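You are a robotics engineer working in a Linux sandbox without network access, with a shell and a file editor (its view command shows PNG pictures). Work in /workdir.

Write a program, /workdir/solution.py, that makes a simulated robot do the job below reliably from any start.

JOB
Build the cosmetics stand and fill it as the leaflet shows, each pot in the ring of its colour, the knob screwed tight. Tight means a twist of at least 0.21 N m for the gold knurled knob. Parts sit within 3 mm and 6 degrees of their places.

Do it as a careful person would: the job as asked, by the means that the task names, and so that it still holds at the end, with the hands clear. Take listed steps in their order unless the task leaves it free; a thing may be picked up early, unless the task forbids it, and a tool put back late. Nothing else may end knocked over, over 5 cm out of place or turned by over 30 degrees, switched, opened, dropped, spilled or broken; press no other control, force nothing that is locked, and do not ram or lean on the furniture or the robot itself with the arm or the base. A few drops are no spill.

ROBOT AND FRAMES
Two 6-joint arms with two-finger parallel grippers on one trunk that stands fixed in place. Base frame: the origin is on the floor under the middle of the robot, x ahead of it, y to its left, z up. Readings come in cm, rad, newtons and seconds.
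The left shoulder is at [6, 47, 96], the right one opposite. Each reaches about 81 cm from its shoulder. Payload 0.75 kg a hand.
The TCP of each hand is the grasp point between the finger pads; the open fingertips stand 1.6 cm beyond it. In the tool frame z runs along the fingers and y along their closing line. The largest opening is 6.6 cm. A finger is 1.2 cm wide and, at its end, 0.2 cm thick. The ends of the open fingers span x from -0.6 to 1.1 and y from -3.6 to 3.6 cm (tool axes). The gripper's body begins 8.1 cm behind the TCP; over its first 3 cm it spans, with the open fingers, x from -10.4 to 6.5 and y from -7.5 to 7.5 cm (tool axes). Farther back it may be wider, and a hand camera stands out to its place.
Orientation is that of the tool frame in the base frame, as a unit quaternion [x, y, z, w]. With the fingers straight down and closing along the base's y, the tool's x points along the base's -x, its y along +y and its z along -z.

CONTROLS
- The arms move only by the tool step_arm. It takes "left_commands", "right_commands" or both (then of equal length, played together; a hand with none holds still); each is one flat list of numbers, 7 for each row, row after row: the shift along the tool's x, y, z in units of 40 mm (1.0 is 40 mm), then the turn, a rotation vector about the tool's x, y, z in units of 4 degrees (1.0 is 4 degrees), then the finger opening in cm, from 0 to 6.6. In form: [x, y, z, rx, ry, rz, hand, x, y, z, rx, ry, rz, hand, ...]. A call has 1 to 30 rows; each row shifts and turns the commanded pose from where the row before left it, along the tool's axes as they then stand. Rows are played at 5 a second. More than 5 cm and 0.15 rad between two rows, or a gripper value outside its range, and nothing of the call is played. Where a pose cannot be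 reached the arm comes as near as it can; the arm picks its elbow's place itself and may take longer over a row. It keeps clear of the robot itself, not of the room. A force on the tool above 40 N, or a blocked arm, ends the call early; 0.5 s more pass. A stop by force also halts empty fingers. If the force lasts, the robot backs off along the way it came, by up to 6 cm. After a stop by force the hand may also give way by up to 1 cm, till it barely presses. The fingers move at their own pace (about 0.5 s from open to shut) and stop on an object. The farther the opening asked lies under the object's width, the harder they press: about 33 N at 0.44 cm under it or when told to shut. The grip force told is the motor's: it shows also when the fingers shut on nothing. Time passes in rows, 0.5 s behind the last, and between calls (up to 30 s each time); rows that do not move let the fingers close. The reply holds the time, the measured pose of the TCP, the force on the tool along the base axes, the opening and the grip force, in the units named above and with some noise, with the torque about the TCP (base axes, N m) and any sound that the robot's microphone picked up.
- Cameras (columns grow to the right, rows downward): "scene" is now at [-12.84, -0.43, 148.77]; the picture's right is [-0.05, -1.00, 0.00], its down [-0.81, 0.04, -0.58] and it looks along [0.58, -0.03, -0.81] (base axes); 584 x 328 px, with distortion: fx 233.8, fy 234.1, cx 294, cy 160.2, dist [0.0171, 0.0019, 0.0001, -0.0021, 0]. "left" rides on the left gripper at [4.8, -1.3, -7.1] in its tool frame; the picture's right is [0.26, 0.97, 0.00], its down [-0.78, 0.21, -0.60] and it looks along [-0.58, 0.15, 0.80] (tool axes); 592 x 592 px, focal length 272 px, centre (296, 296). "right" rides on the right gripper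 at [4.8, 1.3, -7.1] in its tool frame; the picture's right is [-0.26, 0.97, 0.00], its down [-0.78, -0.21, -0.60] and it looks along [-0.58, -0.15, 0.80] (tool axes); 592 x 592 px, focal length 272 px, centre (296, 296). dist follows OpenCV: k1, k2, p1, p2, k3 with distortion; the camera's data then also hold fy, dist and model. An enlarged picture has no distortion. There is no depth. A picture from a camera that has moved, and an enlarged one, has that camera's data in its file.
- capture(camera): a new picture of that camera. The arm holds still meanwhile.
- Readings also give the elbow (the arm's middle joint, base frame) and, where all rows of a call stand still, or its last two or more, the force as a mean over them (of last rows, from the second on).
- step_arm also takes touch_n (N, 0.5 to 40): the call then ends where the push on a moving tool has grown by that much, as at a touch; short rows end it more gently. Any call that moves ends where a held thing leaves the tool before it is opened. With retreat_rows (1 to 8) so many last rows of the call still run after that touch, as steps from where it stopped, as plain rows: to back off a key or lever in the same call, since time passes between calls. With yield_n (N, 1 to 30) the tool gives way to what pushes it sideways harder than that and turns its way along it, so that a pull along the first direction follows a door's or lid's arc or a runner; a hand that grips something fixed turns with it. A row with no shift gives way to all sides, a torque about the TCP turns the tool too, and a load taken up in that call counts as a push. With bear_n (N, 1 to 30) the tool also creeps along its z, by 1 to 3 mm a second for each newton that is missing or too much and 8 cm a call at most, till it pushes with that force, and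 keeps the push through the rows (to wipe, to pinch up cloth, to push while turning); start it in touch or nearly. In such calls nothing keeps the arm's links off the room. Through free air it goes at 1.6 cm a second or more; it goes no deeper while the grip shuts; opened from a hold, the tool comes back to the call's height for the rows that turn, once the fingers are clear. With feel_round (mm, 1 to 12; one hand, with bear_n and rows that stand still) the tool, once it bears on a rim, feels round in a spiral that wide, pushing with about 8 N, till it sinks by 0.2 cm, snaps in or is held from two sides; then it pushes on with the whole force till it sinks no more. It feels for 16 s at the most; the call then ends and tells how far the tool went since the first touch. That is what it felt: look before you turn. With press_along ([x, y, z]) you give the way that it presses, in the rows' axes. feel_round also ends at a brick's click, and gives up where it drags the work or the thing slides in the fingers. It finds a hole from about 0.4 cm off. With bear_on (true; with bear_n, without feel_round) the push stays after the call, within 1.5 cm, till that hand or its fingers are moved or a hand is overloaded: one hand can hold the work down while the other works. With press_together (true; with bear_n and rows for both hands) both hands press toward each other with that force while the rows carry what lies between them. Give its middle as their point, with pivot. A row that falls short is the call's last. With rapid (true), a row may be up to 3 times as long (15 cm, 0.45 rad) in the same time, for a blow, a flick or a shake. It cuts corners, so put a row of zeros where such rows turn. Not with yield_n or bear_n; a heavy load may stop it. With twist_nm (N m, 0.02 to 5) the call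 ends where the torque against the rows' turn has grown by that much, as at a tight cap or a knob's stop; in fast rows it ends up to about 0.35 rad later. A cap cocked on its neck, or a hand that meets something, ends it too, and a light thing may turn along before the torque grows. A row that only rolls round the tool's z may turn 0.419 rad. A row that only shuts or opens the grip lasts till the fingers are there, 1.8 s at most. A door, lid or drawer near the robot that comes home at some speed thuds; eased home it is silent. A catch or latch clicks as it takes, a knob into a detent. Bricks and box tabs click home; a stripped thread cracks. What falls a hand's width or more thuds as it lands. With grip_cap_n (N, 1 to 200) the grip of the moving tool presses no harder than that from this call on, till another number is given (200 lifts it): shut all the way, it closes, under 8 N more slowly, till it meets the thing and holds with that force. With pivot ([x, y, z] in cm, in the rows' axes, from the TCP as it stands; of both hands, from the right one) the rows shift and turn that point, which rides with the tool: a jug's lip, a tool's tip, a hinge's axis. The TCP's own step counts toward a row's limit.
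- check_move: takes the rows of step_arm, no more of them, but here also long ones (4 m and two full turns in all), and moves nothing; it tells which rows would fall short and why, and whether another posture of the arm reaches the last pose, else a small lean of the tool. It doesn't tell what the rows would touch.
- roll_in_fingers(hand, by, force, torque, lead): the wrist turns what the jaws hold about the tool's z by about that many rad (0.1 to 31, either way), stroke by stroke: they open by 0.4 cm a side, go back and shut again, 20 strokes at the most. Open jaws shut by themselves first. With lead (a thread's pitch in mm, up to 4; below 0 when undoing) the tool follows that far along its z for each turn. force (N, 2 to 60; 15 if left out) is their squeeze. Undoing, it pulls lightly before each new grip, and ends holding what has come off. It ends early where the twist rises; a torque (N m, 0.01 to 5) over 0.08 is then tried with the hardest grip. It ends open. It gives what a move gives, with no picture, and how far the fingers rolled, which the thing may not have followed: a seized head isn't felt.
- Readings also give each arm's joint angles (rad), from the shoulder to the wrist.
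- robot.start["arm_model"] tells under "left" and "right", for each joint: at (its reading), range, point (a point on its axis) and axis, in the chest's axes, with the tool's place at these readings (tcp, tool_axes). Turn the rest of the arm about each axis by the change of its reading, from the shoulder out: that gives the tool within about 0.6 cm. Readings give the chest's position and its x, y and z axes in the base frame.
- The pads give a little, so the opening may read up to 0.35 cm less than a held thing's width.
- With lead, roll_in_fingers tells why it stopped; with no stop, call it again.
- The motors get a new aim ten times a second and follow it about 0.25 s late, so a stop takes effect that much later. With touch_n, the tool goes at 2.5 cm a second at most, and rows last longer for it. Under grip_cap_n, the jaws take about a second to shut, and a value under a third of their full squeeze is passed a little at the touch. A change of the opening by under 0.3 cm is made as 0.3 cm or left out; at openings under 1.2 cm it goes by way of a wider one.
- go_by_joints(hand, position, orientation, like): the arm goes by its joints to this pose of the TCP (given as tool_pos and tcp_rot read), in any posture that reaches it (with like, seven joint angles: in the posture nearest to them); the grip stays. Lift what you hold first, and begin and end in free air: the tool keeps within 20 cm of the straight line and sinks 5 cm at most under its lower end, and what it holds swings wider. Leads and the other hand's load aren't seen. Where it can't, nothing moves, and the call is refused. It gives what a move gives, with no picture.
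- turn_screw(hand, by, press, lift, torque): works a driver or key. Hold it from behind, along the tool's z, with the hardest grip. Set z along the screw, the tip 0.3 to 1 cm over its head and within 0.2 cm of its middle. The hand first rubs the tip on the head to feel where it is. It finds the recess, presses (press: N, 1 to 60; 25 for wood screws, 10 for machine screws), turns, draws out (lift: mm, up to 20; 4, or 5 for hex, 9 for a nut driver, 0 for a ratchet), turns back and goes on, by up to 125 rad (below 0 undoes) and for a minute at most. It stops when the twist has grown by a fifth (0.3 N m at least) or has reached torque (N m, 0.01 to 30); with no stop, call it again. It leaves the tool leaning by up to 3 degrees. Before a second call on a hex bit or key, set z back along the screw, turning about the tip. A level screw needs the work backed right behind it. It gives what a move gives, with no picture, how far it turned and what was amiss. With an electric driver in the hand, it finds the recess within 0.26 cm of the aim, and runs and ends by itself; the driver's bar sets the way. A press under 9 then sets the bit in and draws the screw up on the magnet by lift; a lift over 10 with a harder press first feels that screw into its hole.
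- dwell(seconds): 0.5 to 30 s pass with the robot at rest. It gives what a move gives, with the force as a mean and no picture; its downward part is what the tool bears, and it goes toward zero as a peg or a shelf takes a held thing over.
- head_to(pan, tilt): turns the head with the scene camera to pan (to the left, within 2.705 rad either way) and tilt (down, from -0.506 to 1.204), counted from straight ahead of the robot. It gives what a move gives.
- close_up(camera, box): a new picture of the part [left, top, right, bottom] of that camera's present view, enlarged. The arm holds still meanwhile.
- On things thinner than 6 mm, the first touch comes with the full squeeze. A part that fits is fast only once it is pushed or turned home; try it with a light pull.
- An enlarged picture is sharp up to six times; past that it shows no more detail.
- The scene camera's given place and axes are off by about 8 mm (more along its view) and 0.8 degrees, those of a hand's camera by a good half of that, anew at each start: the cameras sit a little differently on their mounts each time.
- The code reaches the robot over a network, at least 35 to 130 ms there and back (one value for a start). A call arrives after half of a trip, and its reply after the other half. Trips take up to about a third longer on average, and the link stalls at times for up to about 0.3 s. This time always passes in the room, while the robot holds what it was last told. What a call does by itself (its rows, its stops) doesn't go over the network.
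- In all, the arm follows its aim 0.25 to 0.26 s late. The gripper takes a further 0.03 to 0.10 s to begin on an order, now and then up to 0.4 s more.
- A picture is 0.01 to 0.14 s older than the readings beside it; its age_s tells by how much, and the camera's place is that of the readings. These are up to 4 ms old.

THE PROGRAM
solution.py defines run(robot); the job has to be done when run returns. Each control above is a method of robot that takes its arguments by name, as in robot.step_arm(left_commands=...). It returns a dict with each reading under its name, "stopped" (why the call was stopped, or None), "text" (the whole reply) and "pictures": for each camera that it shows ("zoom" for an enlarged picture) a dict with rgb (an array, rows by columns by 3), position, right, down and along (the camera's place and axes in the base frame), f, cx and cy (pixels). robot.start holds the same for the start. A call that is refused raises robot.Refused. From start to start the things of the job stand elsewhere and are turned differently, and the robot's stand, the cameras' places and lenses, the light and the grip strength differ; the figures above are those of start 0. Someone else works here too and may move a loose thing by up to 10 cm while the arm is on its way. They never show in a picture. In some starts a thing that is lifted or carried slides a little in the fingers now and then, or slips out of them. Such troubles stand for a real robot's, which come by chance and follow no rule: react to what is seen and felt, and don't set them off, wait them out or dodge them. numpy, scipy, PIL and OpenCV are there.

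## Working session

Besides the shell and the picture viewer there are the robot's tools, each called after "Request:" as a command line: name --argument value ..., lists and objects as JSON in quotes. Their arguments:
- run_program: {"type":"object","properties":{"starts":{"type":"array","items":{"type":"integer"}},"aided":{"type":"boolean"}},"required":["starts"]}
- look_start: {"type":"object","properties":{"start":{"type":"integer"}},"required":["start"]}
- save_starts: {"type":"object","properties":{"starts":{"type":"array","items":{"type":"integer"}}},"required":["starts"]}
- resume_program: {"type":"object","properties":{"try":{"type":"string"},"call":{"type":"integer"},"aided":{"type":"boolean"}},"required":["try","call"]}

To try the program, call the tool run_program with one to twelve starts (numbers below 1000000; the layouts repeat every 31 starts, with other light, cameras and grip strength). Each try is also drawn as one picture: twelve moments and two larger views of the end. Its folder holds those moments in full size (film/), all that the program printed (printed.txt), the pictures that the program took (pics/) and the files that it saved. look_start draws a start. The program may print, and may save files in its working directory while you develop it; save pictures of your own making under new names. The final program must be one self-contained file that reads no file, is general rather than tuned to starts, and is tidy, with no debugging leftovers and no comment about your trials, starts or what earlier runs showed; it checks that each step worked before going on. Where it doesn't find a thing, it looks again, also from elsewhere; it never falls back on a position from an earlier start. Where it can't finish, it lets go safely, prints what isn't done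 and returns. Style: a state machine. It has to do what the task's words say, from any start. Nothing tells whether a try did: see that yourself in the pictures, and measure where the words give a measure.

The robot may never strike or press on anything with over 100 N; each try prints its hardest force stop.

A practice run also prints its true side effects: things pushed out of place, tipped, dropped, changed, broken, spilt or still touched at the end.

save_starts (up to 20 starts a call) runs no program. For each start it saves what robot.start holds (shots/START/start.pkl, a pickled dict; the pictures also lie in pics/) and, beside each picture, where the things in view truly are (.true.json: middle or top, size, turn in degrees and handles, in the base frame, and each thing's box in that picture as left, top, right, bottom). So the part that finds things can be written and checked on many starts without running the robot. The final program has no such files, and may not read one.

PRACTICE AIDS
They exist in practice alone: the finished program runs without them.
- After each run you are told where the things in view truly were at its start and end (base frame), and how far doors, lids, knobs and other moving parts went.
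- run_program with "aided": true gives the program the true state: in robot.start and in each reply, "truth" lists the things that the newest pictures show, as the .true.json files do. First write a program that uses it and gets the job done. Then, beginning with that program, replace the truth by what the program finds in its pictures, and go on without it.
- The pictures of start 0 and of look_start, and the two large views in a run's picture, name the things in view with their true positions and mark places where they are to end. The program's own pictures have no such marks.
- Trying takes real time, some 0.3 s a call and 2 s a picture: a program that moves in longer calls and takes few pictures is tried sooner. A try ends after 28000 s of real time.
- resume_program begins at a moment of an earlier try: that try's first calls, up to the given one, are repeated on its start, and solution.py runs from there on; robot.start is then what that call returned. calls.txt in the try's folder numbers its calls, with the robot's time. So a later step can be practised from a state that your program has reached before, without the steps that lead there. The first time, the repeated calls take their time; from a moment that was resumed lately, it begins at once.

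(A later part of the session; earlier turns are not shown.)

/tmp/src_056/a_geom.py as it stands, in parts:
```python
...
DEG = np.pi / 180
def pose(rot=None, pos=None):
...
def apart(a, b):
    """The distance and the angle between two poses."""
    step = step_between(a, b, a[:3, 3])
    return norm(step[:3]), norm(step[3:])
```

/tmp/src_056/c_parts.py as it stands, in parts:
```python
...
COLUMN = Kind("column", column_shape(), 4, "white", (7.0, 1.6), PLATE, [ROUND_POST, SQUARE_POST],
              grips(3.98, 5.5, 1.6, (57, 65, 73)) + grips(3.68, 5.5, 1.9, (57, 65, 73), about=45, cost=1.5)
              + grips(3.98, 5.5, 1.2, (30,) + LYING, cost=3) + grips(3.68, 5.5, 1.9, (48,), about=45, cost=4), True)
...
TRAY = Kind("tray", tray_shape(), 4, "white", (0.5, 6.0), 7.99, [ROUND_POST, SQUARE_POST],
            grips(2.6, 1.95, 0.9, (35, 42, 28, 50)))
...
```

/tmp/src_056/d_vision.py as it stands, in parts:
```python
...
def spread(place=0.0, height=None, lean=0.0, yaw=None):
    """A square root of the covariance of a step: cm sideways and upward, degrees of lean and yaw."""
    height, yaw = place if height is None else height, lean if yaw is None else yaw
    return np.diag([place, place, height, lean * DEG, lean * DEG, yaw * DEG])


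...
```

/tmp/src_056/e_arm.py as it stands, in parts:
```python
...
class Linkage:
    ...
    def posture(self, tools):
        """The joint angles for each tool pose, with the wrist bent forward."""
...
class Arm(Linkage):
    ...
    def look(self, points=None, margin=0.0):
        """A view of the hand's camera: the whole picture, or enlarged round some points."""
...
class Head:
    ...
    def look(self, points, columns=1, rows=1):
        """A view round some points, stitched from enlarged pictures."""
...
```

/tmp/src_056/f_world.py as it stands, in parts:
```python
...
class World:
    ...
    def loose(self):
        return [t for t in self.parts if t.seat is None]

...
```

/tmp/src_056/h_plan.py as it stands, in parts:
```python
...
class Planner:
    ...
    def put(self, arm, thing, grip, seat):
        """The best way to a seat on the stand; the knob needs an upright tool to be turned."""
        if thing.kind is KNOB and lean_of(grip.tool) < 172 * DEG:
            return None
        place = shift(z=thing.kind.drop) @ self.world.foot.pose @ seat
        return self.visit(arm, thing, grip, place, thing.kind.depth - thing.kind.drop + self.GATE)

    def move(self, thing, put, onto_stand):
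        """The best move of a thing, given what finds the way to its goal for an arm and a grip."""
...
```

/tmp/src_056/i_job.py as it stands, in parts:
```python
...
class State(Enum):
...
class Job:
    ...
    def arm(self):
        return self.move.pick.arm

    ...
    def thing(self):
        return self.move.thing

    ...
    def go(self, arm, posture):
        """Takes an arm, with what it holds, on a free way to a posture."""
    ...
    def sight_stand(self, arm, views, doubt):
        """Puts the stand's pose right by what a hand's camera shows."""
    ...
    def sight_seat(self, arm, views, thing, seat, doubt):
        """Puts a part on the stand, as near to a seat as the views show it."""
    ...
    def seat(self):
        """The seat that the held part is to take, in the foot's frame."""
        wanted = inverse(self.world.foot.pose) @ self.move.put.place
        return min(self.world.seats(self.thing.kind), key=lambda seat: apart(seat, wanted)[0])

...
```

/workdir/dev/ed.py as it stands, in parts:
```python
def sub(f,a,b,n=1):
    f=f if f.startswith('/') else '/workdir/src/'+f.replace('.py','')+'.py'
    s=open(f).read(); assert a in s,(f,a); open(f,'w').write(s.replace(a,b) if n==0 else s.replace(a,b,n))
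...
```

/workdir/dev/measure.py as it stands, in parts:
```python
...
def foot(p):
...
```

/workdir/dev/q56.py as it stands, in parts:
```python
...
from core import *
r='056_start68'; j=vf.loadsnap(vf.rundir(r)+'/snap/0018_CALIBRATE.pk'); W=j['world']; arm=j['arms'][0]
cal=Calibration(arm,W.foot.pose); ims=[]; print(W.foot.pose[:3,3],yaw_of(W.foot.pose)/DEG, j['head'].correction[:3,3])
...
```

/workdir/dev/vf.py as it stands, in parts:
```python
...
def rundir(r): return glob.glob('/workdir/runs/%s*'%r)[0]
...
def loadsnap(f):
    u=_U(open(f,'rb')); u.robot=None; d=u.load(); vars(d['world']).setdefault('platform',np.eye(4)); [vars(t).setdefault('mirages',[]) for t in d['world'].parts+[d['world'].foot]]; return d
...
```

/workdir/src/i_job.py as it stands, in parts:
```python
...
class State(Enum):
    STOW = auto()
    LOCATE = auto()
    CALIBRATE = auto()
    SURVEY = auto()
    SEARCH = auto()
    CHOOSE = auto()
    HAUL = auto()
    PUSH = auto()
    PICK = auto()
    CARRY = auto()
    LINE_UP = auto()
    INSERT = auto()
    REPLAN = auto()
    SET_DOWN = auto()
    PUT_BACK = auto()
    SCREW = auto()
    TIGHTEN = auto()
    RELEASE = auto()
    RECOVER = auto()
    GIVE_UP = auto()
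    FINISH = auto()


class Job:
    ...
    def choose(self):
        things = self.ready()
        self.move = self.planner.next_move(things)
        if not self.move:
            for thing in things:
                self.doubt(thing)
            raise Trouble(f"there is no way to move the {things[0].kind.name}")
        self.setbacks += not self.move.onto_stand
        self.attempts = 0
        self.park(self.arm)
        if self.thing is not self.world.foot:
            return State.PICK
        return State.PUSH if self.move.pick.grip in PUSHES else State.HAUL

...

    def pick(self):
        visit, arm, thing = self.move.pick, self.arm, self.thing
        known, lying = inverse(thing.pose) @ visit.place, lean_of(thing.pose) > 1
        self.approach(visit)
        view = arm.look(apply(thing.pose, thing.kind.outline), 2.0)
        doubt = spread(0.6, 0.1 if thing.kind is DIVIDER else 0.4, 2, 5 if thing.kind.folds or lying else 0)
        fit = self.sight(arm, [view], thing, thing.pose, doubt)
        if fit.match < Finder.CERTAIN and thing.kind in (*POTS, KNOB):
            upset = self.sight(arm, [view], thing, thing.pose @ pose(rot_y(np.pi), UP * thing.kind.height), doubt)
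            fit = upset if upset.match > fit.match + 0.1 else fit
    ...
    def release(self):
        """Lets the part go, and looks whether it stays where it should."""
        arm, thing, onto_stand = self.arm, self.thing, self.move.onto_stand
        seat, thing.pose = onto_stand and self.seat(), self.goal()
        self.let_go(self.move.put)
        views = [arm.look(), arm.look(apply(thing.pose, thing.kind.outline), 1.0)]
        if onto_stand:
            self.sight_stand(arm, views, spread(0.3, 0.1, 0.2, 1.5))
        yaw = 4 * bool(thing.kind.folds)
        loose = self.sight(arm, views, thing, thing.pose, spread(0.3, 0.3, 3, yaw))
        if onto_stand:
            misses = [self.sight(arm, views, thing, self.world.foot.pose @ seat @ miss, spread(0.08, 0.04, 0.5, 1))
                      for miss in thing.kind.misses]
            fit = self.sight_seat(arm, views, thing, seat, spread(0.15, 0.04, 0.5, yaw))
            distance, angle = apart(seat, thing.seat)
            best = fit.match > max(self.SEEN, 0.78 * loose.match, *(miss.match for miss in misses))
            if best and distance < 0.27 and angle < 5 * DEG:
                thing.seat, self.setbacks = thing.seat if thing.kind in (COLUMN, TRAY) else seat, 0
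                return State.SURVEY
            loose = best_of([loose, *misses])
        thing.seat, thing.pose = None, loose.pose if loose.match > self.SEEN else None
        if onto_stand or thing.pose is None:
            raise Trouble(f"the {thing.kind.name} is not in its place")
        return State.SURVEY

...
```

View /workdir/v/a.png

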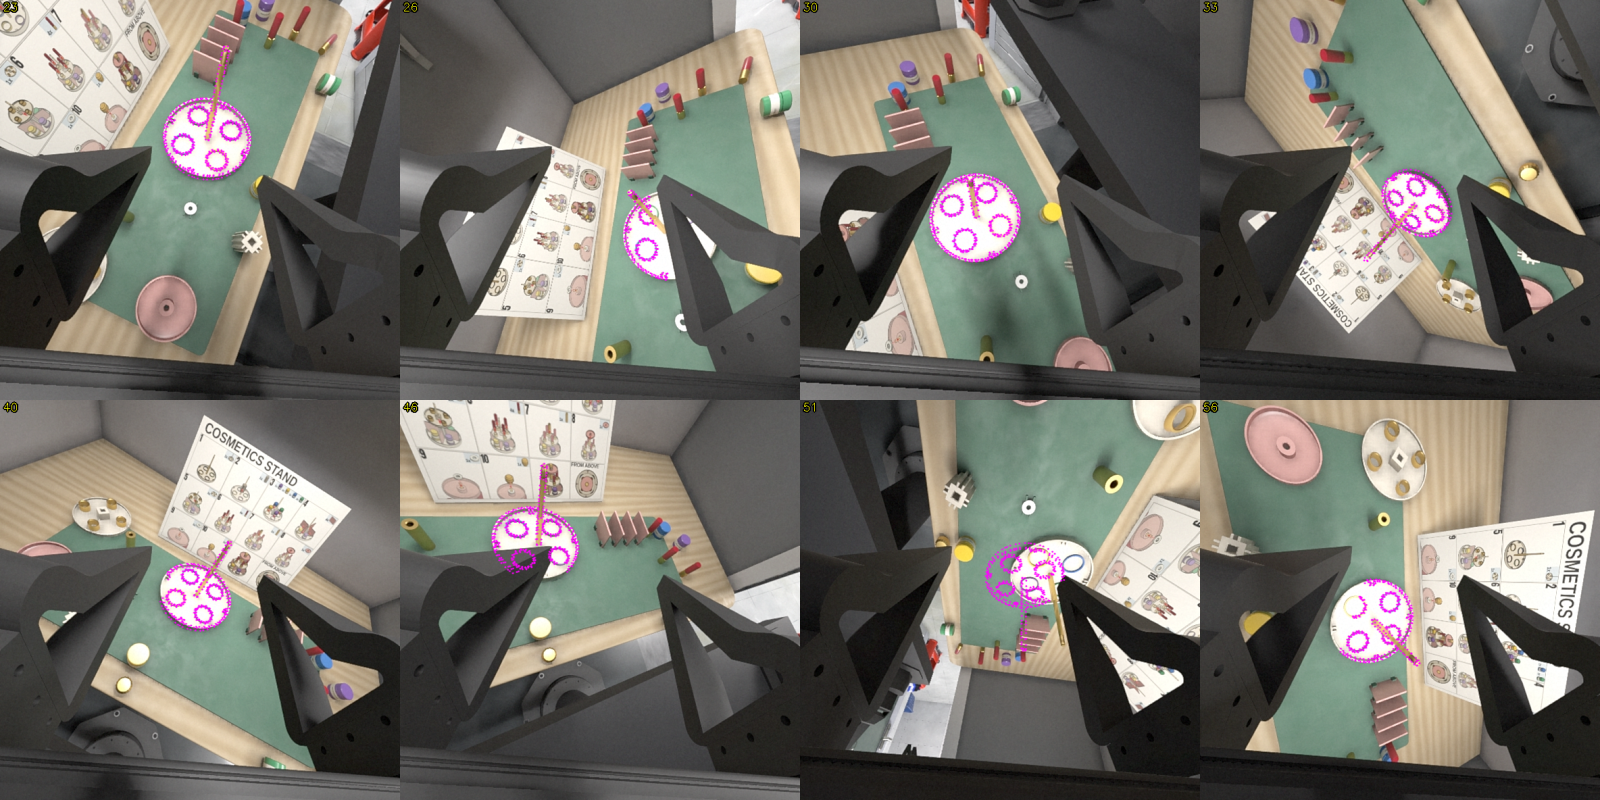

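```bash
cd /workdir/dev; python3 - <<'E'
import vf,glob
for f in sorted(glob.glob(vf.rundir('056_start68')+'/snap/*_CALIBRATE.pk')): print(f[-18:],vf.loadsnap(f)['world'].foot.pose[:3,3].round(1))
from ed import *
sub('i_job','''    PUSH = auto()
    PICK = auto()''','''    PUSH = auto()
    PREVIEW = auto()
    PICK = auto()''')
sub('i_job','''        if self.thing is not self.world.foot:
            return State.PICK
''','''        if self.thing is not self.world.foot:
            return State.PREVIEW if self.thing.kind is TRAY and self.move.onto_stand else State.PICK
''')
sub('i_job','''    def pick(self):
''','''    def preview(self):
        """Looks at the stand from where the hand will hold the tray over it, for the tray will hide it then."""
        self.go(self.arm, self.arm.posture(self.move.put.above))
        self.sight_stand(self.arm, [self.arm.look()], spread(0.4, 0.1, 0.2, 2))
        return State.PICK

    def pick(self):
''')
sub('i_job','''            fit = self.sight_seat(arm, views, thing, seat, spread(0.15, 0.04, 0.5, yaw))
            distance, angle = apart(seat, thing.seat)
            best = fit.match > max(self.SEEN, 0.78 * loose.match, *(miss.match for miss in misses))
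            if best and distance < 0.27 and angle < 5 * DEG:
                thing.seat, self.setbacks = thing.seat if thing.kind in (COLUMN, TRAY) else seat, 0
                return State.SURVEY
''','''            vague = thing.kind is TRAY     # it hides the foot, and the post alone tells less well where the stand is
            fit = self.sight_seat(arm, views, thing, seat, spread(0.15 + 0.1 * vague, 0.04 + 0.1 * vague, 0.5, yaw))
            distance, angle = apart(seat, thing.seat)
            best = fit.match > max(self.SEEN, 0.78 * loose.match, *(miss.match for miss in misses))
            if best and distance < 0.27 + 0.3 * vague and angle < 5 * DEG:
                thing.seat = pose(thing.seat[:3, :3], seat[:3, 3]) if thing.kind in (COLUMN, TRAY) else seat
                self.setbacks = 0
                return State.SURVEY
''')
E
cd ..; grep -n "seen\|def upright" -A3 src/a_geom.py | head; sh dev/sg.sh 056_start77 360 425 125 | head -60
```

```text
/0018_CALIBRATE.pk [46.7  5.2 75. ]
/0078_CALIBRATE.pk [52.   7.2 75. ]
95:def upright(m, height):
96-    """A pose with its lean taken out, at a height."""
97-    return pose(rot_z(yaw_of(m)), (*m[:2, 3], height))
98-
PICK c370 t523 purple pot r42 cost 4.2 from [30.4 -36.7 74] lean 0
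fit043 purple pot m0.81 [-.14 .09 .05] [-.1 .3 0] 
settle True 2 [.03 0 .01] [-.1 -.3 -.1]
c375 [-1.51 .9 -1.9] got [-1.39 1 -1.89] F [3 0 4] 
c376 [-.47 .11 -.46] got [-.4 .08 -.41] F [3 0 4] 
c377 [-.24 .13 -.27] got [-.31 .24 -.23] F [3 -1 5] 
grip 0 -> 3.85 4.9 tool [-.05 0 -.05]
c379 [0  4.6] got [-.3 -.1 3.92] F [7 2 -8] rel [-10.12 40.34 1.86] [.8 -.7 0]
CARRY c379 t541 
LINE_UP c380 t545 
fit044 purple pot m0.84 [-.04 -.07 .02] [0 -.4 0] 
fit045 foot m0.61 [-.04 .11 -.01] [.6 .5 .1] 
settle False 6 [-.1 -.03 -.01] [0 0 .2]
fit046 purple pot m0.82 [.01 0 ] [.1 0 0] 
fit047 foot m0.60 [-.02 -.05 .08] [-.9 -.6 -1.3] 
settle True 2 [-.05 0 .01] [0 -.1 -.2]
fit048 purple pot m0.82 [0 0 0] [-.1 0 ] 
fit049 foot m0.59 [.04 .04 -.09] [1 .3 1.3] 
settle True 2 [-.08 -.02 .04] [-.3 -.4 0]
fit050 purple pot m0.82 [0 0 0] [0  0] 
fit051 foot m0.58 [-.01 .03 -.01] [.3 0 .2] 
INSERT c398 t569 
c399 [0  -1.33] got [-.1 -.08 -1.26] F [-8 -9 6] rel [-.2 .13 .12] [-.2 -.2 0]
fit052 purple pot m0.87 [-.01 -.01 0] [-.9 -.5 0] 
fit053 foot m0.59 [-.03 -.13 .09] [-.9 -.3 -.4] 
RELEASE c401 t573 
grip 4.8 -> 4.76 0 tool [.02 -.09 -.07]
c403 [.06 -.19 7.7] got [-.36 -.41 5.48] F [4 4 -7] 
fit054 foot m0.64 [.03 .05 -.06] [.3 .8 1] 
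fit055 purple pot m0.73 [.01 -.07 .05] [0 -.1 0] 
fit056 purple pot m0.55 [-.08 -.13 .07] [-.6 -.1 0] 
TROUBLE the purple pot is not in its place
RECOVER c405 t579 
swing c408 off 2.7 cm 2.3 deg got [-.01 -.03 -.01] dt .9
SEARCH c415 t589 
```

```bash
cd /workdir && ls && cat build.sh && cat dev/opt.py && wc -l src/*.py && df -h . | tail -1 && diff -r /tmp/src_056 src
```

```text
build.sh
dev
mont.py
pics
rp.sh
runs
shots
solution.py
src
start0
v
#!/bin/sh
# build.sh [extra dev files...] -> solution.py
cd /workdir; cat src/*.py "$@" > solution.py; python3 -c "import ast;ast.parse(open('solution.py').read())"; wc -l solution.py
OPT={}
   125 src/a_geom.py
   130 src/b_shape.py
   311 src/c_parts.py
   244 src/d_vision.py
   334 src/e_arm.py
   359 src/f_world.py
    58 src/g_cal.py
   434 src/h_plan.py
   707 src/i_job.py
  2702 total
/dev/vda        252G   61G   22G  74% /
diff -r /tmp/src_056/i_job.py src/i_job.py
13a14
>     PREVIEW = auto()
230c231
<             return State.PICK
---
>             return State.PREVIEW if self.thing.kind is TRAY and self.move.onto_stand else State.PICK
358a360,365
>     def preview(self):
>         """Looks at the stand from where the hand will hold the tray over it, for the tray will hide it then."""
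>         self.go(self.arm, self.arm.posture(self.move.put.above))
>         self.sight_stand(self.arm, [self.arm.look()], spread(0.4, 0.1, 0.2, 2))
>         return State.PICK
> 
644c651,652
<             fit = self.sight_seat(arm, views, thing, seat, spread(0.15, 0.04, 0.5, yaw))
---
>             vague = thing.kind is TRAY     # it hides the foot, and the post alone tells less well where the stand is
>             fit = self.sight_seat(arm, views, thing, seat, spread(0.15 + 0.1 * vague, 0.04 + 0.1 * vague, 0.5, yaw))
647,648c655,657
<             if best and distance < 0.27 and angle < 5 * DEG:
<                 thing.seat, self.setbacks = thing.seat if thing.kind in (COLUMN, TRAY) else seat, 0
---
>             if best and distance < 0.27 + 0.3 * vague and angle < 5 * DEG:
>                 thing.seat = pose(thing.seat[:3, :3], seat[:3, 3]) if thing.kind in (COLUMN, TRAY) else seat
>                 self.setbacks = 0
```

```bash
cd /workdir && cat src/i_job.py | sed -n 1,370p
```

```text
# ------------------------------------------------------------------ the job

class State(Enum):
    STOW = auto()
    LOCATE = auto()
    CALIBRATE = auto()
    SURVEY = auto()
    SEARCH = auto()
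    CHOOSE = auto()
    HAUL = auto()
    PUSH = auto()
    PREVIEW = auto()
    PICK = auto()
    CARRY = auto()
    LINE_UP = auto()
    INSERT = auto()
    REPLAN = auto()
    SET_DOWN = auto()
    PUT_BACK = auto()
    SCREW = auto()
    TIGHTEN = auto()
    RELEASE = auto()
    RECOVER = auto()
    GIVE_UP = auto()
    FINISH = auto()


class Job:
    """The state machine: each state is the method of its name, and returns the next state."""

    SEEN = 0.45           # the least share of a thing's edges that a picture has to show
    TIGHT = 0.21          # the twist in N m that the knob has to take
    PATIENCE = 12         # troubles and moves that may pass with no part getting onto the stand
    SEARCH_ORDER = [TRAY, DISH, DIVIDER, *POTS, LIPSTICK, COLUMN, SPACER, WASHER, KNOB]

    def __init__(self, robot):
        self.robot, self.world = robot, World()
        self.arms = [Arm(robot, side, robot.start["chest position"]) for side in ("left", "right")]
        self.head = None
        self.calibrated = False
        self.move = None          # the move that is under way
        self.hold = None          # the pose of its thing in the tool's frame, while it is held
        self.way_out = None       # a tool pose straight toward which the working arm gets clear
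        self.attempts = 0         # how often the held part has stuck
        self.unfound = set()      # the parts that the last search did not turn up
        self.failed = None        # the state in which the last trouble came
        self.setbacks = 0

    def run(self, state=State.STOW):
        while state:
            if self.setbacks > self.PATIENCE + 5:
                state = State.GIVE_UP
            try:
                state = getattr(self, state.name.lower())()
            except Trouble as trouble:
                print(f"{state.name.lower()}: {trouble}")
                self.failed, self.setbacks = state, self.setbacks + 1
                state = None if state is State.GIVE_UP else State.RECOVER
        missing = Counter(thing.kind.name for thing in self.world.loose)
        print("not done: " + ", ".join(f"{count} x {name}" for name, count in missing.items()) if missing else "done")

    @property
    def planner(self):
        return Planner(self.world, self.arms)

    @property
    def arm(self):
        return self.move.pick.arm

    @property
    def thing(self):
        return self.move.thing

    @property
    def held(self):
        """The pose of the thing in the hand."""
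        return self.arm.pose @ self.hold

    def go(self, arm, posture):
        """Takes an arm, with what it holds, on a free way to a posture."""
        if self.hold is not None and arm is self.arm:
            route = self.planner.route(arm, arm.joints, posture, arm.width, self.thing, self.hold)
        else:
            route = self.planner.route(arm, arm.joints, posture, max(arm.opening, arm.width))
        if not route:
            raise Trouble(f"there is no free way for the {arm.side} arm")
        arm.travel(route)

    def park(self, keep=None):
        for arm in self.arms:
            if arm is not keep and np.abs(arm.joints - arm.park).max() > 0.15:
                self.go(arm, arm.park)

    # ---- getting to know the place

    def stow(self):
        for arm in self.arms:
            arm.stow()
            arm.find_mount()
        return State.LOCATE

    def overview(self):
        corners = np.array(list(product((19, 80), (-56, 60), (74, 82))))
        return self.head.look(corners, 3, 2)

    def locate(self):
        self.head = Head(self.robot, pan=0.1 * (0, 1, -1)[self.setbacks % 3])
        world, view = self.world, self.overview()
        world.foot.pose, world.mat = None, find_mat(view)
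        if world.mat is None:
            raise Trouble("the mat is not to be seen")
        foot = Finder(world, view).find(world.foot, 0.8 * self.SEEN)
        if foot is None:
            raise Trouble("the stand's foot is not to be seen")
        fitter, ray = Fitter([view], world.stand(), middle=UP * 2), unit(foot[:3, 3] - view.eye)
        depths = np.arange(-4.5, 5, 1.5)
        fit = best_of(fitter.find(shift(*ray * depth) @ foot, spread(1.2, 0.8, 1.0, 2)) for depth in depths)
        if fit.match < self.SEEN + 0.1:
            raise Trouble("the stand's foot is not to be seen well")
        world.foot.pose = upright(foot, MAT)
        self.head.correction = world.foot.pose @ inverse(fit.pose)
        view.pose = self.head.correction @ view.pose
        guess = upright(self.head.correction @ world.mat, MAT)
        world.mat = Fitter([view], [(World.MAT_SHAPE, np.eye(4))]).find(guess, spread(1, 0, 0, 2)).pose
        world.rings = Finder(world, view).ring_colours()
        return State.CALIBRATE

    def calibrate(self):
        world = self.world
        for arm in self.arms:
            calibration, solids = Calibration(arm, world.foot.pose), world.solids()

            def is_free(q):
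                balls = arm.bulk(q, Arm.OPEN)
                hand_height = (balls[:-6, 2] - balls[:-6, 3]).min()
                return hand_height > 100 and world.clearance(balls + (0, 0, 0, 2), solids) > 2.5

            postures = calibration.viewpoints(is_free, 11)
            wanted, spare = postures[:7], postures[7:]
            while wanted:
                q = wanted.pop(np.argmin([np.abs(p - arm.joints).max() for p in wanted]))
                direct = all(is_free(p) for p in np.linspace(arm.joints, q, 9)[1:-1])
                arm.travel([q] if direct else [arm.park, q])
                whole, screens = arm.look(), [arm.screen()]
                doubt = spread(2, 1.5, 3.5) if len(calibration.sightings) < 3 else spread(1, 1, 2)
                fit = Fitter([whole], world.stand(), screens, UP * 2).find(world.foot.pose, doubt, 5)
                near = arm.look(apply(fit.pose, FOOT.outline[FOOT.outline[:, 2] < 11]), 0.5)
                fit = Fitter([whole, near], world.stand(), screens, UP * 2).refine(fit.pose, fit.pose, spread(1, 1, 3))
                if fit.match > 0.55:
                    calibration.add(near, fit.pose)
                if not wanted and spare and calibration.agreeing() < 6:
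                    wanted.append(spare.pop(0))
            arm.travel([arm.park])
            if calibration.agreeing() < 4:
                raise Trouble(f"the {arm.side} hand's views of the foot do not agree")
        world.platform = shift(*np.mean([(arm.base - arm.read.base)[:3, 3] for arm in self.arms], 0))
        self.calibrated = True
        return State.SURVEY

    def survey(self):
        """Checks in a picture of the table that all is where it was, and looks for what is not."""
        world = self.world
        self.park()
        finder = Finder(world, self.overview(), wary=True)
        stand = finder.stand(self.SEEN)
        if stand is None:
            raise Trouble("the stand is not to be seen")
        strays, moved = world.strays, stand @ inverse(world.foot.pose)
        world.foot.pose = stand
        for thing in world.loose:
            if self.holds(thing):
                thing.pose = self.held
            elif thing in strays:
                thing.pose = moved @ thing.pose
            elif thing.pose is not None:
                thing.pose = finder.confirm(thing, self.SEEN)
        self.find_missing(finder)
        if self.hold is not None:
            return State.REPLAN
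        if not world.due() or self.setbacks > self.PATIENCE:
            return State.FINISH
        return State.CHOOSE if self.ready() and self.unfound.issuperset(world.missing) else State.SEARCH

    def holds(self, thing):
        return self.hold is not None and thing is self.thing

    def ready(self):
        """The parts that are due and whose places are known; those astray on the stand come first."""
        known = [thing for thing in self.world.due() if thing.pose is not None]
        return [thing for thing in known if thing in self.world.strays] or known

    def find_missing(self, finder):
        for thing in sorted(self.world.missing, key=lambda t: self.SEARCH_ORDER.index(t.kind)):
            thing.pose = finder.find(thing, self.SEEN)

    def search(self):
        """Looks over the table with the hands' cameras for the parts that are missing."""
        for radius, arm, waist in product((27, 47), self.arms, (-0.2, -0.65, -1.05)):
            posture = arm.posture(arm.base @ spin(waist * arm.hand) @ pose(rot_y(np.pi - 0.3), (radius, 0, 8)))
            if self.world.missing and self.planner.route(arm, arm.joints, posture, Arm.OPEN):
                self.park(arm)
                arm.opening = Arm.OPEN
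                self.go(arm, posture)
                self.find_missing(Finder(self.world, arm.look(), [arm.screen()]))
        self.unfound = set(self.world.missing)
        if self.ready():
            return State.CHOOSE
        self.setbacks += 3
        raise Trouble(f"the {self.world.due()[0].kind.name} is not to be seen")

    def doubt(self, thing):
        """Forgets where a part was seen."""
        thing.mirages.append(thing.pose)
        thing.pose = None

    # ---- one move

    def choose(self):
        things = self.ready()
        self.move = self.planner.next_move(things)
        if not self.move:
            for thing in things:
                self.doubt(thing)
            raise Trouble(f"there is no way to move the {things[0].kind.name}")
        self.setbacks += not self.move.onto_stand
        self.attempts = 0
        self.park(self.arm)
        if self.thing is not self.world.foot:
            return State.PREVIEW if self.thing.kind is TRAY and self.move.onto_stand else State.PICK
        return State.PUSH if self.move.pick.grip in PUSHES else State.HAUL

    def sight_stand(self, arm, views, doubt):
        """Puts the stand's pose right by what a hand's camera shows."""
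        world = self.world
        others = world.screens([world.foot]) + [arm.screen()]
        fitter = Fitter(views, world.stand(), others, UP * 2)
        fit = fitter.find(world.foot.pose, doubt)
        if fit.count > 60:
            if fit.match < Finder.SURE:
                fit = best_of([fit, fitter.find(world.foot.pose, np.maximum(doubt, spread(0.8, 0.3, 1.2, 5)), 5)])
            if fit.match < self.SEEN + 0.1 * min(apart(world.foot.pose, fit.pose)[0] / 0.6, 1):
                raise Trouble("the stand is not where it was")
            world.foot.pose = fit.pose
        return fit

    def sight(self, arm, views, thing, guess, doubt):
        """A part's pose, near a guess, by what a hand's camera shows."""
        others = self.world.screens([thing]) + [arm.screen()]
        return Fitter(views, [(thing.kind.shape, np.eye(4))], others, thing.kind.middle).find(guess, doubt)

    def approach(self, visit):
        arm = visit.arm
        arm.opening = visit.opening
        self.go(arm, arm.posture(visit.near))
        self.way_out = visit.near

    def reach(self, visit):
        """Takes the hand from its way in to the thing."""
        arm, tool, way = visit.arm, visit.tool, -unit(visit.back)
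        arm.settle(np.eye(4), shift(*way * -3.5) @ tool, (0.2, 0.12, 0.3), way, rounds=4)
        for short, step in ((0.9, 1.0), (0.3, 0.35), (0.0, 0.35)):
            left = (tool - arm.pose)[:3, 3]
            if left @ way > short + 0.1:
                arm.glide(left - way * short, step=step)
        if norm((inverse(tool) @ arm.pose)[:3, 3] / (0.55, 0.5, 0.75)) > 1:
            raise Trouble(f"the hand does not get to the {self.thing.kind.name}")

    def grasp(self, visit):
        arm = visit.arm
        self.reach(visit)
        arm.grip(0.0, grip_cap_n=self.thing.kind.squeeze)
        if not max(-0.45, Arm.EMPTY - visit.grip.width) < arm.width - visit.grip.width < 0.3:
            raise Trouble(f"the {self.thing.kind.name} is not well in the hand")
        self.hold = inverse(arm.pose) @ visit.place
        self.hold[1, 3] = inverse(visit.grip.tool)[1, 3]
        self.thing.mirages.clear()

    @property
    def has_slipped(self):
        return self.arm.width < max(Arm.EMPTY, 0.3 * self.move.pick.grip.width)

    def check_grip(self):
        if self.has_slipped:
            raise Trouble(f"the {self.thing.kind.name} has slipped out")

    def let_go(self, visit):
        arm = visit.arm
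        arm.grip(visit.opening)
        back = arm.pose[:3, :3] @ visit.tool[:3, :3].T @ visit.back
        self.hold, self.way_out = None, shift(*back) @ arm.pose
        arm.glide(UP * Arm.SLACK * 0.7, back)
        self.way_out = None

    def approach_stand(self):
        """Takes the hand near the stand, and returns the move's starting place in the foot's frame."""
        visit, foot = self.move.pick, self.world.foot
        known = inverse(foot.pose) @ visit.place
        self.approach(visit)
        self.sight_stand(self.arm, [self.arm.look()], spread(0.5, 0.1, 0.3, 2))
        visit.place = foot.pose @ known
        return known

    def push(self):
        """Slides the stand over the mat, with the shut fingers against its rim."""
        move, arm, foot = self.move, self.arm, self.world.foot
        self.approach_stand()
        arm.grip(0.0)
        self.reach(move.pick)
        start, way = foot.pose, (move.put.place - move.pick.place)[:3, 3] * (1, 1, 0)
        try:
            for tool in line(move.pick.tool, way + unit(way), 1.5)[1:]:
                arm.glide((tool - arm.pose)[:3, 3], step=0.5)
                if apart(arm.pose, tool)[0] > 3.5:
                    raise Trouble("the stand does not slide")
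        finally:
            foot.pose = shift(*(arm.pose - move.pick.tool)[:3, 3] * (1, 1, 0)) @ start
            arm.draw(-unit(way) * 1.5)
            self.way_out = None
            arm.draw(move.put.back)
        with suppress(Trouble):
            self.sight_stand(arm, [arm.look()], spread(1.5, 0.1, 0.3, 10))
        return State.SURVEY

    def haul(self):
        """Lifts the stand a little by its post, and sets it down elsewhere."""
        move, arm, foot = self.move, self.arm, self.world.foot
        known = self.approach_stand()
        self.grasp(move.pick)
        gripped = arm.pose
        arm.draw(UP * move.pick.rise, step=0.7)
        self.check_grip()
        lifted, foot.pose = arm.pose, move.put.place @ inverse(known)
        arm.steer(shift(*(lifted - gripped)[:3, 3]) @ move.put.place @ inverse(self.hold), step=0.8)
        if not self.bring_down(gripped[2, 3]):
            arm.draw(UP * max((lifted - arm.pose)[2, 3], 1.0), step=0.7)
            foot.pose = move.pick.place @ inverse(known)
            arm.steer(lifted, step=0.8)
            raise Trouble("the stand does not come down in its new place")
        foot.pose = upright(self.held @ inverse(known), MAT)
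        self.let_go(move.put)
        with suppress(Trouble):
            self.sight_stand(arm, [arm.look()], spread(1.0, 0.1, 0.3, 8))
        return State.SURVEY

    def bring_down(self, height):
        """Lowers the hand to a height, or till its load stands just short of it; tells whether it gets so far."""
        arm = self.arm
        arm.glide(-UP * (0.5 * Arm.SLACK + max(arm.pose[2, 3] - height - 0.5, 0)), step=0.5)
        for _ in range(8):
            before = arm.pose[2, 3]
            if before < height + 0.1:
                break
            arm.glide(-UP * 0.4, step=0.3)
            if before - arm.pose[2, 3] < 0.15 and before < height + 0.8:
                break
        return arm.pose[2, 3] < height + 0.8

    def preview(self):
        """Looks at the stand from where the hand will hold the tray over it, for the tray will hide it then."""
        self.go(self.arm, self.arm.posture(self.move.put.above))
        self.sight_stand(self.arm, [self.arm.look()], spread(0.4, 0.1, 0.2, 2))
        return State.PICK

    def pick(self):
        visit, arm, thing = self.move.pick, self.arm, self.thing
        known, lying = inverse(thing.pose) @ visit.place, lean_of(thing.pose) > 1
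        self.approach(visit)
        view = arm.look(apply(thing.pose, thing.kind.outline), 2.0)
```

```bash
cd /workdir && cat src/i_job.py | sed -n 370,710p
```

```text
        view = arm.look(apply(thing.pose, thing.kind.outline), 2.0)
        doubt = spread(0.6, 0.1 if thing.kind is DIVIDER else 0.4, 2, 5 if thing.kind.folds or lying else 0)
        fit = self.sight(arm, [view], thing, thing.pose, doubt)
        if fit.match < Finder.CERTAIN and thing.kind in (*POTS, KNOB):
            upset = self.sight(arm, [view], thing, thing.pose @ pose(rot_y(np.pi), UP * thing.kind.height), doubt)
            fit = upset if upset.match > fit.match + 0.1 else fit
        if fit.match < self.SEEN:
            self.doubt(thing)
            thing.pose = Finder(self.world, arm.look(), [arm.screen()]).find(thing, self.SEEN + 0.1)
            if thing.pose is None:
                raise Trouble(f"the {thing.kind.name} is not where it was")
            self.way_out, self.setbacks = None, self.setbacks + 1
            return State.CHOOSE
        distance, angle = apart(thing.pose, fit.pose)
        thing.pose = fit.pose
        if distance > 1.2 or angle > 9 * DEG:
            self.way_out, self.setbacks = None, self.setbacks + 1
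            return State.CHOOSE
        visit.place = thing.pose @ known
        self.grasp(visit)
        self.way_out = shift(z=visit.rise) @ arm.pose
        if thing.kind is KNOB and self.move.onto_stand and apart(self.held, self.goal())[0] < 1.2:
            return State.SCREW
        arm.draw(UP * visit.rise)
        self.way_out = None
        self.check_grip()
        return State.CARRY

    def carry(self):
        self.go(self.arm, self.arm.posture(self.move.put.above))
        self.way_out = self.move.put.above
        self.check_grip()
        return State.LINE_UP if self.move.onto_stand else State.SET_DOWN

    def sight_held(self, views, doubt):
        """The pose of the part in the hand; it may have slid far between the fingers.

        A divider is seen edge-on, so it is taken to lie flat on the pads, and a small slide to go straight down.
        """
        arm, thing, flat = self.arm, self.thing, self.thing.kind is DIVIDER
        known = arm.pose @ (flat_on_pads(self.hold) if flat else self.hold)

        def in_hand(place, turn):
            aside, tilt = (0.08, 0.6) if flat else (place, turn)
            return np.kron(np.eye(2), arm.pose[:3, :3]) * (place, aside, place, tilt * DEG, turn * DEG, tilt * DEG)

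        fit = self.sight(arm, views, thing, known, in_hand(doubt, 12 * doubt))
        if fit.match < self.SEEN + 0.13:
            pads = arm.pose @ shift(z=0.8)
            for x, z, turn in product((-0.8, 0, 0.8), (-0.8, 0, 0.8, 1.6), (-0.25, 0, 0.25)):
                slid = pads @ pose(rot_y(turn), (x, 0, z)) @ inverse(pads) @ known
                other = self.sight(arm, views, thing, slid, in_hand(0.25, 4))
                if other.match > fit.match + 0.05 and other.count > 0.5 * fit.count:
                    fit = other
        if fit.match < self.SEEN:
            raise Trouble(f"the {thing.kind.name} is not to be seen in the hand")
        if flat:
            sunk = self.sight(arm, views, thing, known, np.c_[in_hand(0, 0), spread(0, doubt)[:, 2]])
            distance, angle = apart(sunk.pose @ shift(z=3), fit.pose @ shift(z=3))
            if distance < 0.45 and angle < 2.5 * DEG:
                return sunk.pose
        return fit.pose

    def measure(self, doubt):
        """Finds how the part lies in the hand, and where the stand is."""
        arm, thing = self.arm, self.thing
        points = apply(self.held, thing.kind.outline)
        views = [arm.look(), arm.look(np.r_[points, points - UP * 2], 0.5)]
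        thing.pose = self.sight_held(views, doubt)
        self.hold = inverse(arm.pose) @ thing.pose
        if self.move.onto_stand:
            self.sight_stand(arm, views, spread(2 * doubt, 0.1, 0.2, 12 * doubt))
            for host in self.world.parts:
                if (host.kind, thing.kind) in ((COLUMN, DIVIDER), (TRAY, LIPSTICK)):
                    square = host.kind.turned_like(shift(z=host.kind.level), host.seat)
                    self.sight_seat(arm, views, host, square, spread(0.05, 0, 0, 2.5))

    def sight_seat(self, arm, views, thing, seat, doubt):
        """Puts a part on the stand, as near to a seat as the views show it."""
        foot = self.world.foot.pose
        thing.seat, thing.pose = None, foot @ seat
        fit = self.sight(arm, views, thing, thing.pose, doubt)
        found = inverse(foot) @ fit.pose if fit.match > self.SEEN else seat
        thing.seat = upright(found, seat[2, 3])
        return fit

    def seat(self):
        """The seat that the held part is to take, in the foot's frame."""
        wanted = inverse(self.world.foot.pose) @ self.move.put.place
        return min(self.world.seats(self.thing.kind), key=lambda seat: apart(seat, wanted)[0])

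    def goal(self):
        """The pose that the held part is to take."""
        place = self.world.foot.pose @ self.seat() if self.move.onto_stand else self.move.put.place
        return self.thing.kind.turned_like(place, self.held)

    def height(self):
        """How far the held part is over its goal."""
        return (self.held - self.goal())[2, 3]

    def lead(self, guide):
        """A frame in the held part where it enters a guide, and that frame's goal."""
        goal = self.goal()
        frame = inverse(goal) @ self.world.foot.pose @ self.seat() @ shift(guide.x) if guide.x else np.eye(4)
        return frame, goal @ frame @ shift(guide.room)

    def lower(self, height, step, guide=None):
        """Takes the held part down to a height over its goal, in line with a guide, and tells whether it gets there."""
        lag = 0.0
        while self.height() > height + 0.1 and lag < 0.75:
            before, aside = self.height(), np.zeros(3)
            down = before - height + 0.05
            if guide and down > 0.6:
                frame, goal = self.lead(guide)
                down, aside = down / np.ceil(down / 1.6), (goal - self.held @ frame)[:3, 3] * (0.8, 0.8, 0)
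            self.arm.sidle(aside, down, step)
            lag += 0.95 * down - (before - self.height())
        return self.height() < height + 0.2

    def sink(self, height, step, guide=None):
        """Lowers the held part likewise; where it catches, the hand feels round for the way on."""
        while not self.lower(height, step, guide):
            caught = self.height()
            self.arm.feel(3, 4)
            if self.height() > caught - 0.15:
                return False
        return True

    def hover(self):
        """A frame in the held part, and its place over the first guide.

        A touch from below springs the hand outward and forward, so the place lies a little the other way.
        """
        arm, kind = self.arm, self.thing.kind
        frame, goal = self.lead(kind.guides[0])
        spring = (0.04 * unit((arm.pose - arm.base)[:3, 3]) + arm.pose[:3, :3] @ (-0.05, 0, 0.1)) * (1, 1, 0)
        return frame, shift(*UP * (kind.depth + 0.7) - spring) @ goal

    def line_up(self):
        """Holds the part squarely over its first guide, unless it has come to lie otherwise in the hand."""
        self.measure(0.3)
        for extra in np.arange(5) * 0.02:
            play = np.add(self.thing.kind.play, extra)
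            distance, angle = apart(self.hold, inverse(self.move.put.grip.tool))
            if distance > 0.6 or angle > 5 * DEG:
                return State.REPLAN
            frame, place = self.hover()
            self.arm.settle(self.hold @ frame, place, play)
            self.measure(0.1)
            frame, place = self.hover()
            miss = inverse(place) @ self.held @ frame
            if norm(miss[:3, 3] / play) < 1.4 and lean_of(miss) < (1.4 + 15 * extra) * DEG:
                return State.INSERT
        raise Trouble(f"the {self.thing.kind.name} does not come to rest over its place")

    def enter(self, guide):
        """Lowers the held part into a guide, and tells whether it is seen in it."""
        kind = self.thing.kind
        top = guide.top - kind.level
        inside = max(top - 1.1, kind.drop + 0.1)
        if not ((guide is kind.guides[0] or self.sink(top + 0.4, 1.0, guide)) and self.sink(inside, 0.3)):
            return False
        self.measure(0.15)
        ends = np.array([(other.x, 0, 0) for other in kind.guides])
        misses = apply(inverse(self.goal()) @ self.held, ends) - ends
        in_line = (np.abs(misses[:, :2]) < (0.7, 0.4)).all() and apart(self.held, self.goal())[1] < 7 * DEG
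        return in_line and self.height() < inside + 0.3

    def insert(self):
        """Takes the part through its guides to its seat; where it sticks, it is drawn out for another attempt."""
        kind = self.thing.kind
        entered = all(map(self.enter, kind.guides))
        if entered and self.sink(kind.drop + 0.5, 1.0, kind.guides[-1]) and self.sink(kind.drop, 0.3):
            return State.SCREW if kind is KNOB else State.RELEASE
        self.arm.draw(UP * max(kind.depth + 1.2 - self.height(), 1.0))
        self.check_grip()
        self.attempts += 1
        if self.attempts % 3 == 0:
            raise Trouble(f"the {kind.name} does not go in")
        return State.LINE_UP

    def replan(self):
        """Finds a goal for the part as it lies in the hand: its seat, or else a place on the mat."""
        move, thing, self.way_out = self.move, self.thing, None
        thing.pose, grip = self.held, Grip(inverse(self.hold), move.pick.grip.width, 0.0)
        swivelled = thing.kind is WASHER and apart(grip.tool, move.pick.grip.tool)[1] > 15 * DEG
        worn_out = thing.failures[move.pick.grip] >= (4 if thing.kind is DIVIDER else 2)
        may_seat = not (worn_out or swivelled) and self.setbacks <= self.PATIENCE
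        self.move = self.planner.from_hand(move, grip, may_seat) or move
        return State.PUT_BACK if self.move is move else State.CARRY

    def touch_down(self):
        """Lowers the held part till it stands; a divider has to find the slots of its rack."""
        if self.thing.kind is DIVIDER:
            self.arm.settle(self.hold, shift(z=RACK_HEIGHT + 0.7) @ self.goal(), np.add(DIVIDER.play, 0.02))
            if not self.sink(0.5, 0.3):
                raise Trouble("the divider does not go into its rack")
        else:
            self.arm.settle(self.hold, shift(z=1.0) @ self.goal(), (0.5, 0.5, 0.4), rounds=3)
        self.lower(-0.05, 0.4)
        return State.RELEASE

    def set_down(self):
        with suppress(Trouble):
            self.measure(0.3)
        return self.touch_down()

    def put_back(self):
        """Takes the hand back to where it took the part; what bears the part there sets it straight."""
        pick = self.move.pick
        self.move, self.hold = Move(self.thing, pick, pick, False), inverse(pick.grip.tool)
        self.go(self.arm, self.arm.posture(pick.above))
        self.way_out = pick.above
        return self.touch_down()

    def regrip(self, angle):
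        """Lets the knob go, turns the wrist back to an angle, sees how high the knob is and grips it again."""
        arm, knob, grip = self.arm, self.thing, self.move.put.grip
        height = self.height()
        knob.pose, self.hold = self.held, None
        arm.grip(Arm.OPEN)
        arm.roll(angle)
        views = [arm.look(), arm.look(apply(knob.pose, KNOB.outline), 1.5)]
        self.sight_stand(arm, views, spread(0.3, 0.1, 0.2, 2))
        knob.pose = self.world.foot.pose @ shift(z=KNOB.level + height)
        fit = self.sight(arm, views, knob, knob.pose, spread(0.03, 0.15))
        if fit.match < self.SEEN + 0.1:
            fit = best_of([fit, self.sight(arm, views, knob, knob.pose, spread(0.2, 0.3, 2, 0))])
        if fit.match < self.SEEN:
            raise Trouble("the knob is not to be seen on the post")
        knob.pose = fit.pose
        off = (knob.pose @ grip.tool - arm.pose)[:3, 3]
        if norm(off) > 1.4:
            raise Trouble("the hand has left the knob's middle")
        if norm(off[:2]) > 0.25:
            arm.settle(np.eye(4), shift(*off) @ arm.pose, (0.15, 0.15, 0.25), rounds=3)
        elif abs(off[2]) > 0.2:
            arm.glide(UP * off[2], step=0.3)
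        self.hold = inverse(arm.pose) @ knob.pose
        arm.grip(0.0)
        self.check_grip()

    def screw(self):
        """Turns the knob down by one stroke of the wrist: pressed on till the thread has it, slowly near its seat."""
        arm, before, seated = self.arm, self.height(), False
        if before > KNOB.drop - 0.15:
            arm.roll(Arm.STROKE, 0.25, twist_nm=0.2, bear_n=4)
            arm.glide(UP * 0.5 * Arm.SLACK)
        elif before > 0.2:
            arm.roll(Arm.STROKE, twist_nm=0.2)
        else:
            seated = not arm.roll(Arm.STROKE, 0.09, twist_nm=0.12)
        self.regrip(0.0 if seated else -Arm.STROKE)
        self.setbacks += before - self.height() < 0.02
        return State.TIGHTEN if seated else State.SCREW

    def tighten(self):
        """Turns the seated knob on in small steps, till two readings show that it is well over tight."""
        twists = [0.0]
        for angle in np.arange(1, 26) * 0.04:
            self.arm.roll(angle, 0.021)
            twists = sorted([*twists, self.arm.twist])
            if twists[-2] > 1.5 * self.TIGHT:
                break
        if twists[-2] < 1.2 * self.TIGHT:
            raise Trouble("the knob does not get tight")
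        return State.RELEASE

    def release(self):
        """Lets the part go, and looks whether it stays where it should."""
        arm, thing, onto_stand = self.arm, self.thing, self.move.onto_stand
        seat, thing.pose = onto_stand and self.seat(), self.goal()
        self.let_go(self.move.put)
        views = [arm.look(), arm.look(apply(thing.pose, thing.kind.outline), 1.0)]
        if onto_stand:
            self.sight_stand(arm, views, spread(0.3, 0.1, 0.2, 1.5))
        yaw = 4 * bool(thing.kind.folds)
        loose = self.sight(arm, views, thing, thing.pose, spread(0.3, 0.3, 3, yaw))
        if onto_stand:
            misses = [self.sight(arm, views, thing, self.world.foot.pose @ seat @ miss, spread(0.08, 0.04, 0.5, 1))
                      for miss in thing.kind.misses]
            vague = thing.kind is TRAY     # it hides the foot, and the post alone tells less well where the stand is
            fit = self.sight_seat(arm, views, thing, seat, spread(0.15 + 0.1 * vague, 0.04 + 0.1 * vague, 0.5, yaw))
            distance, angle = apart(seat, thing.seat)
            best = fit.match > max(self.SEEN, 0.78 * loose.match, *(miss.match for miss in misses))
            if best and distance < 0.27 + 0.3 * vague and angle < 5 * DEG:
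                thing.seat = pose(thing.seat[:3, :3], seat[:3, 3]) if thing.kind in (COLUMN, TRAY) else seat
                self.setbacks = 0
                return State.SURVEY
            loose = best_of([loose, *misses])
        thing.seat, thing.pose = None, loose.pose if loose.match > self.SEEN else None
        if onto_stand or thing.pose is None:
            raise Trouble(f"the {thing.kind.name} is not in its place")
        return State.SURVEY

    # ---- when a step has not worked

    def recover(self):
        """Gets the working hand clear, with the part if it still has it."""
        for arm in self.arms:
            arm.call("dwell", seconds=0.5)
        if not self.calibrated:
            return State.STOW
        if self.failed in (State.HAUL, State.PUSH, State.PICK, State.CARRY, State.LINE_UP, State.INSERT, State.RELEASE):
            self.thing.failures[self.move.pick.grip] += 1
        if self.hold is not None and self.thing is self.world.foot:
            if not self.has_slipped:
                self.bring_down((self.world.foot.pose @ self.move.pick.grip.tool)[2, 3])
            self.let_go(self.move.put)
        elif self.hold is not None and self.failed in (State.SCREW, State.TIGHTEN):
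            self.thing.pose, self.hold = self.held, None
        elif self.hold is not None and self.has_slipped:
            if self.failed is State.INSERT:
                return State.RELEASE
            self.hold = self.thing.pose = None
        if self.way_out is not None:
            way_out, self.way_out = self.way_out, None
            if self.hold is None:
                self.arm.grip(self.move.pick.opening)
            self.arm.glide((way_out - self.arm.pose)[:3, 3] + UP * Arm.SLACK, step=1.0)
        return State.SURVEY

    def give_up(self):
        """Lets what is still in a hand down till it stands, before the hand opens."""
        if self.hold is not None:
            with suppress(Trouble):
                self.arm.glide(UP * (TABLE - self.arm.pose[2, 3]), touch_n=6)
            self.arm.grip(min(self.arm.width + 1.5, Arm.OPEN))
            self.hold = None
            self.arm.glide(UP * 15)
        self.park()

    def finish(self):
        self.park()


def run(robot):
    Job(robot).run()
```

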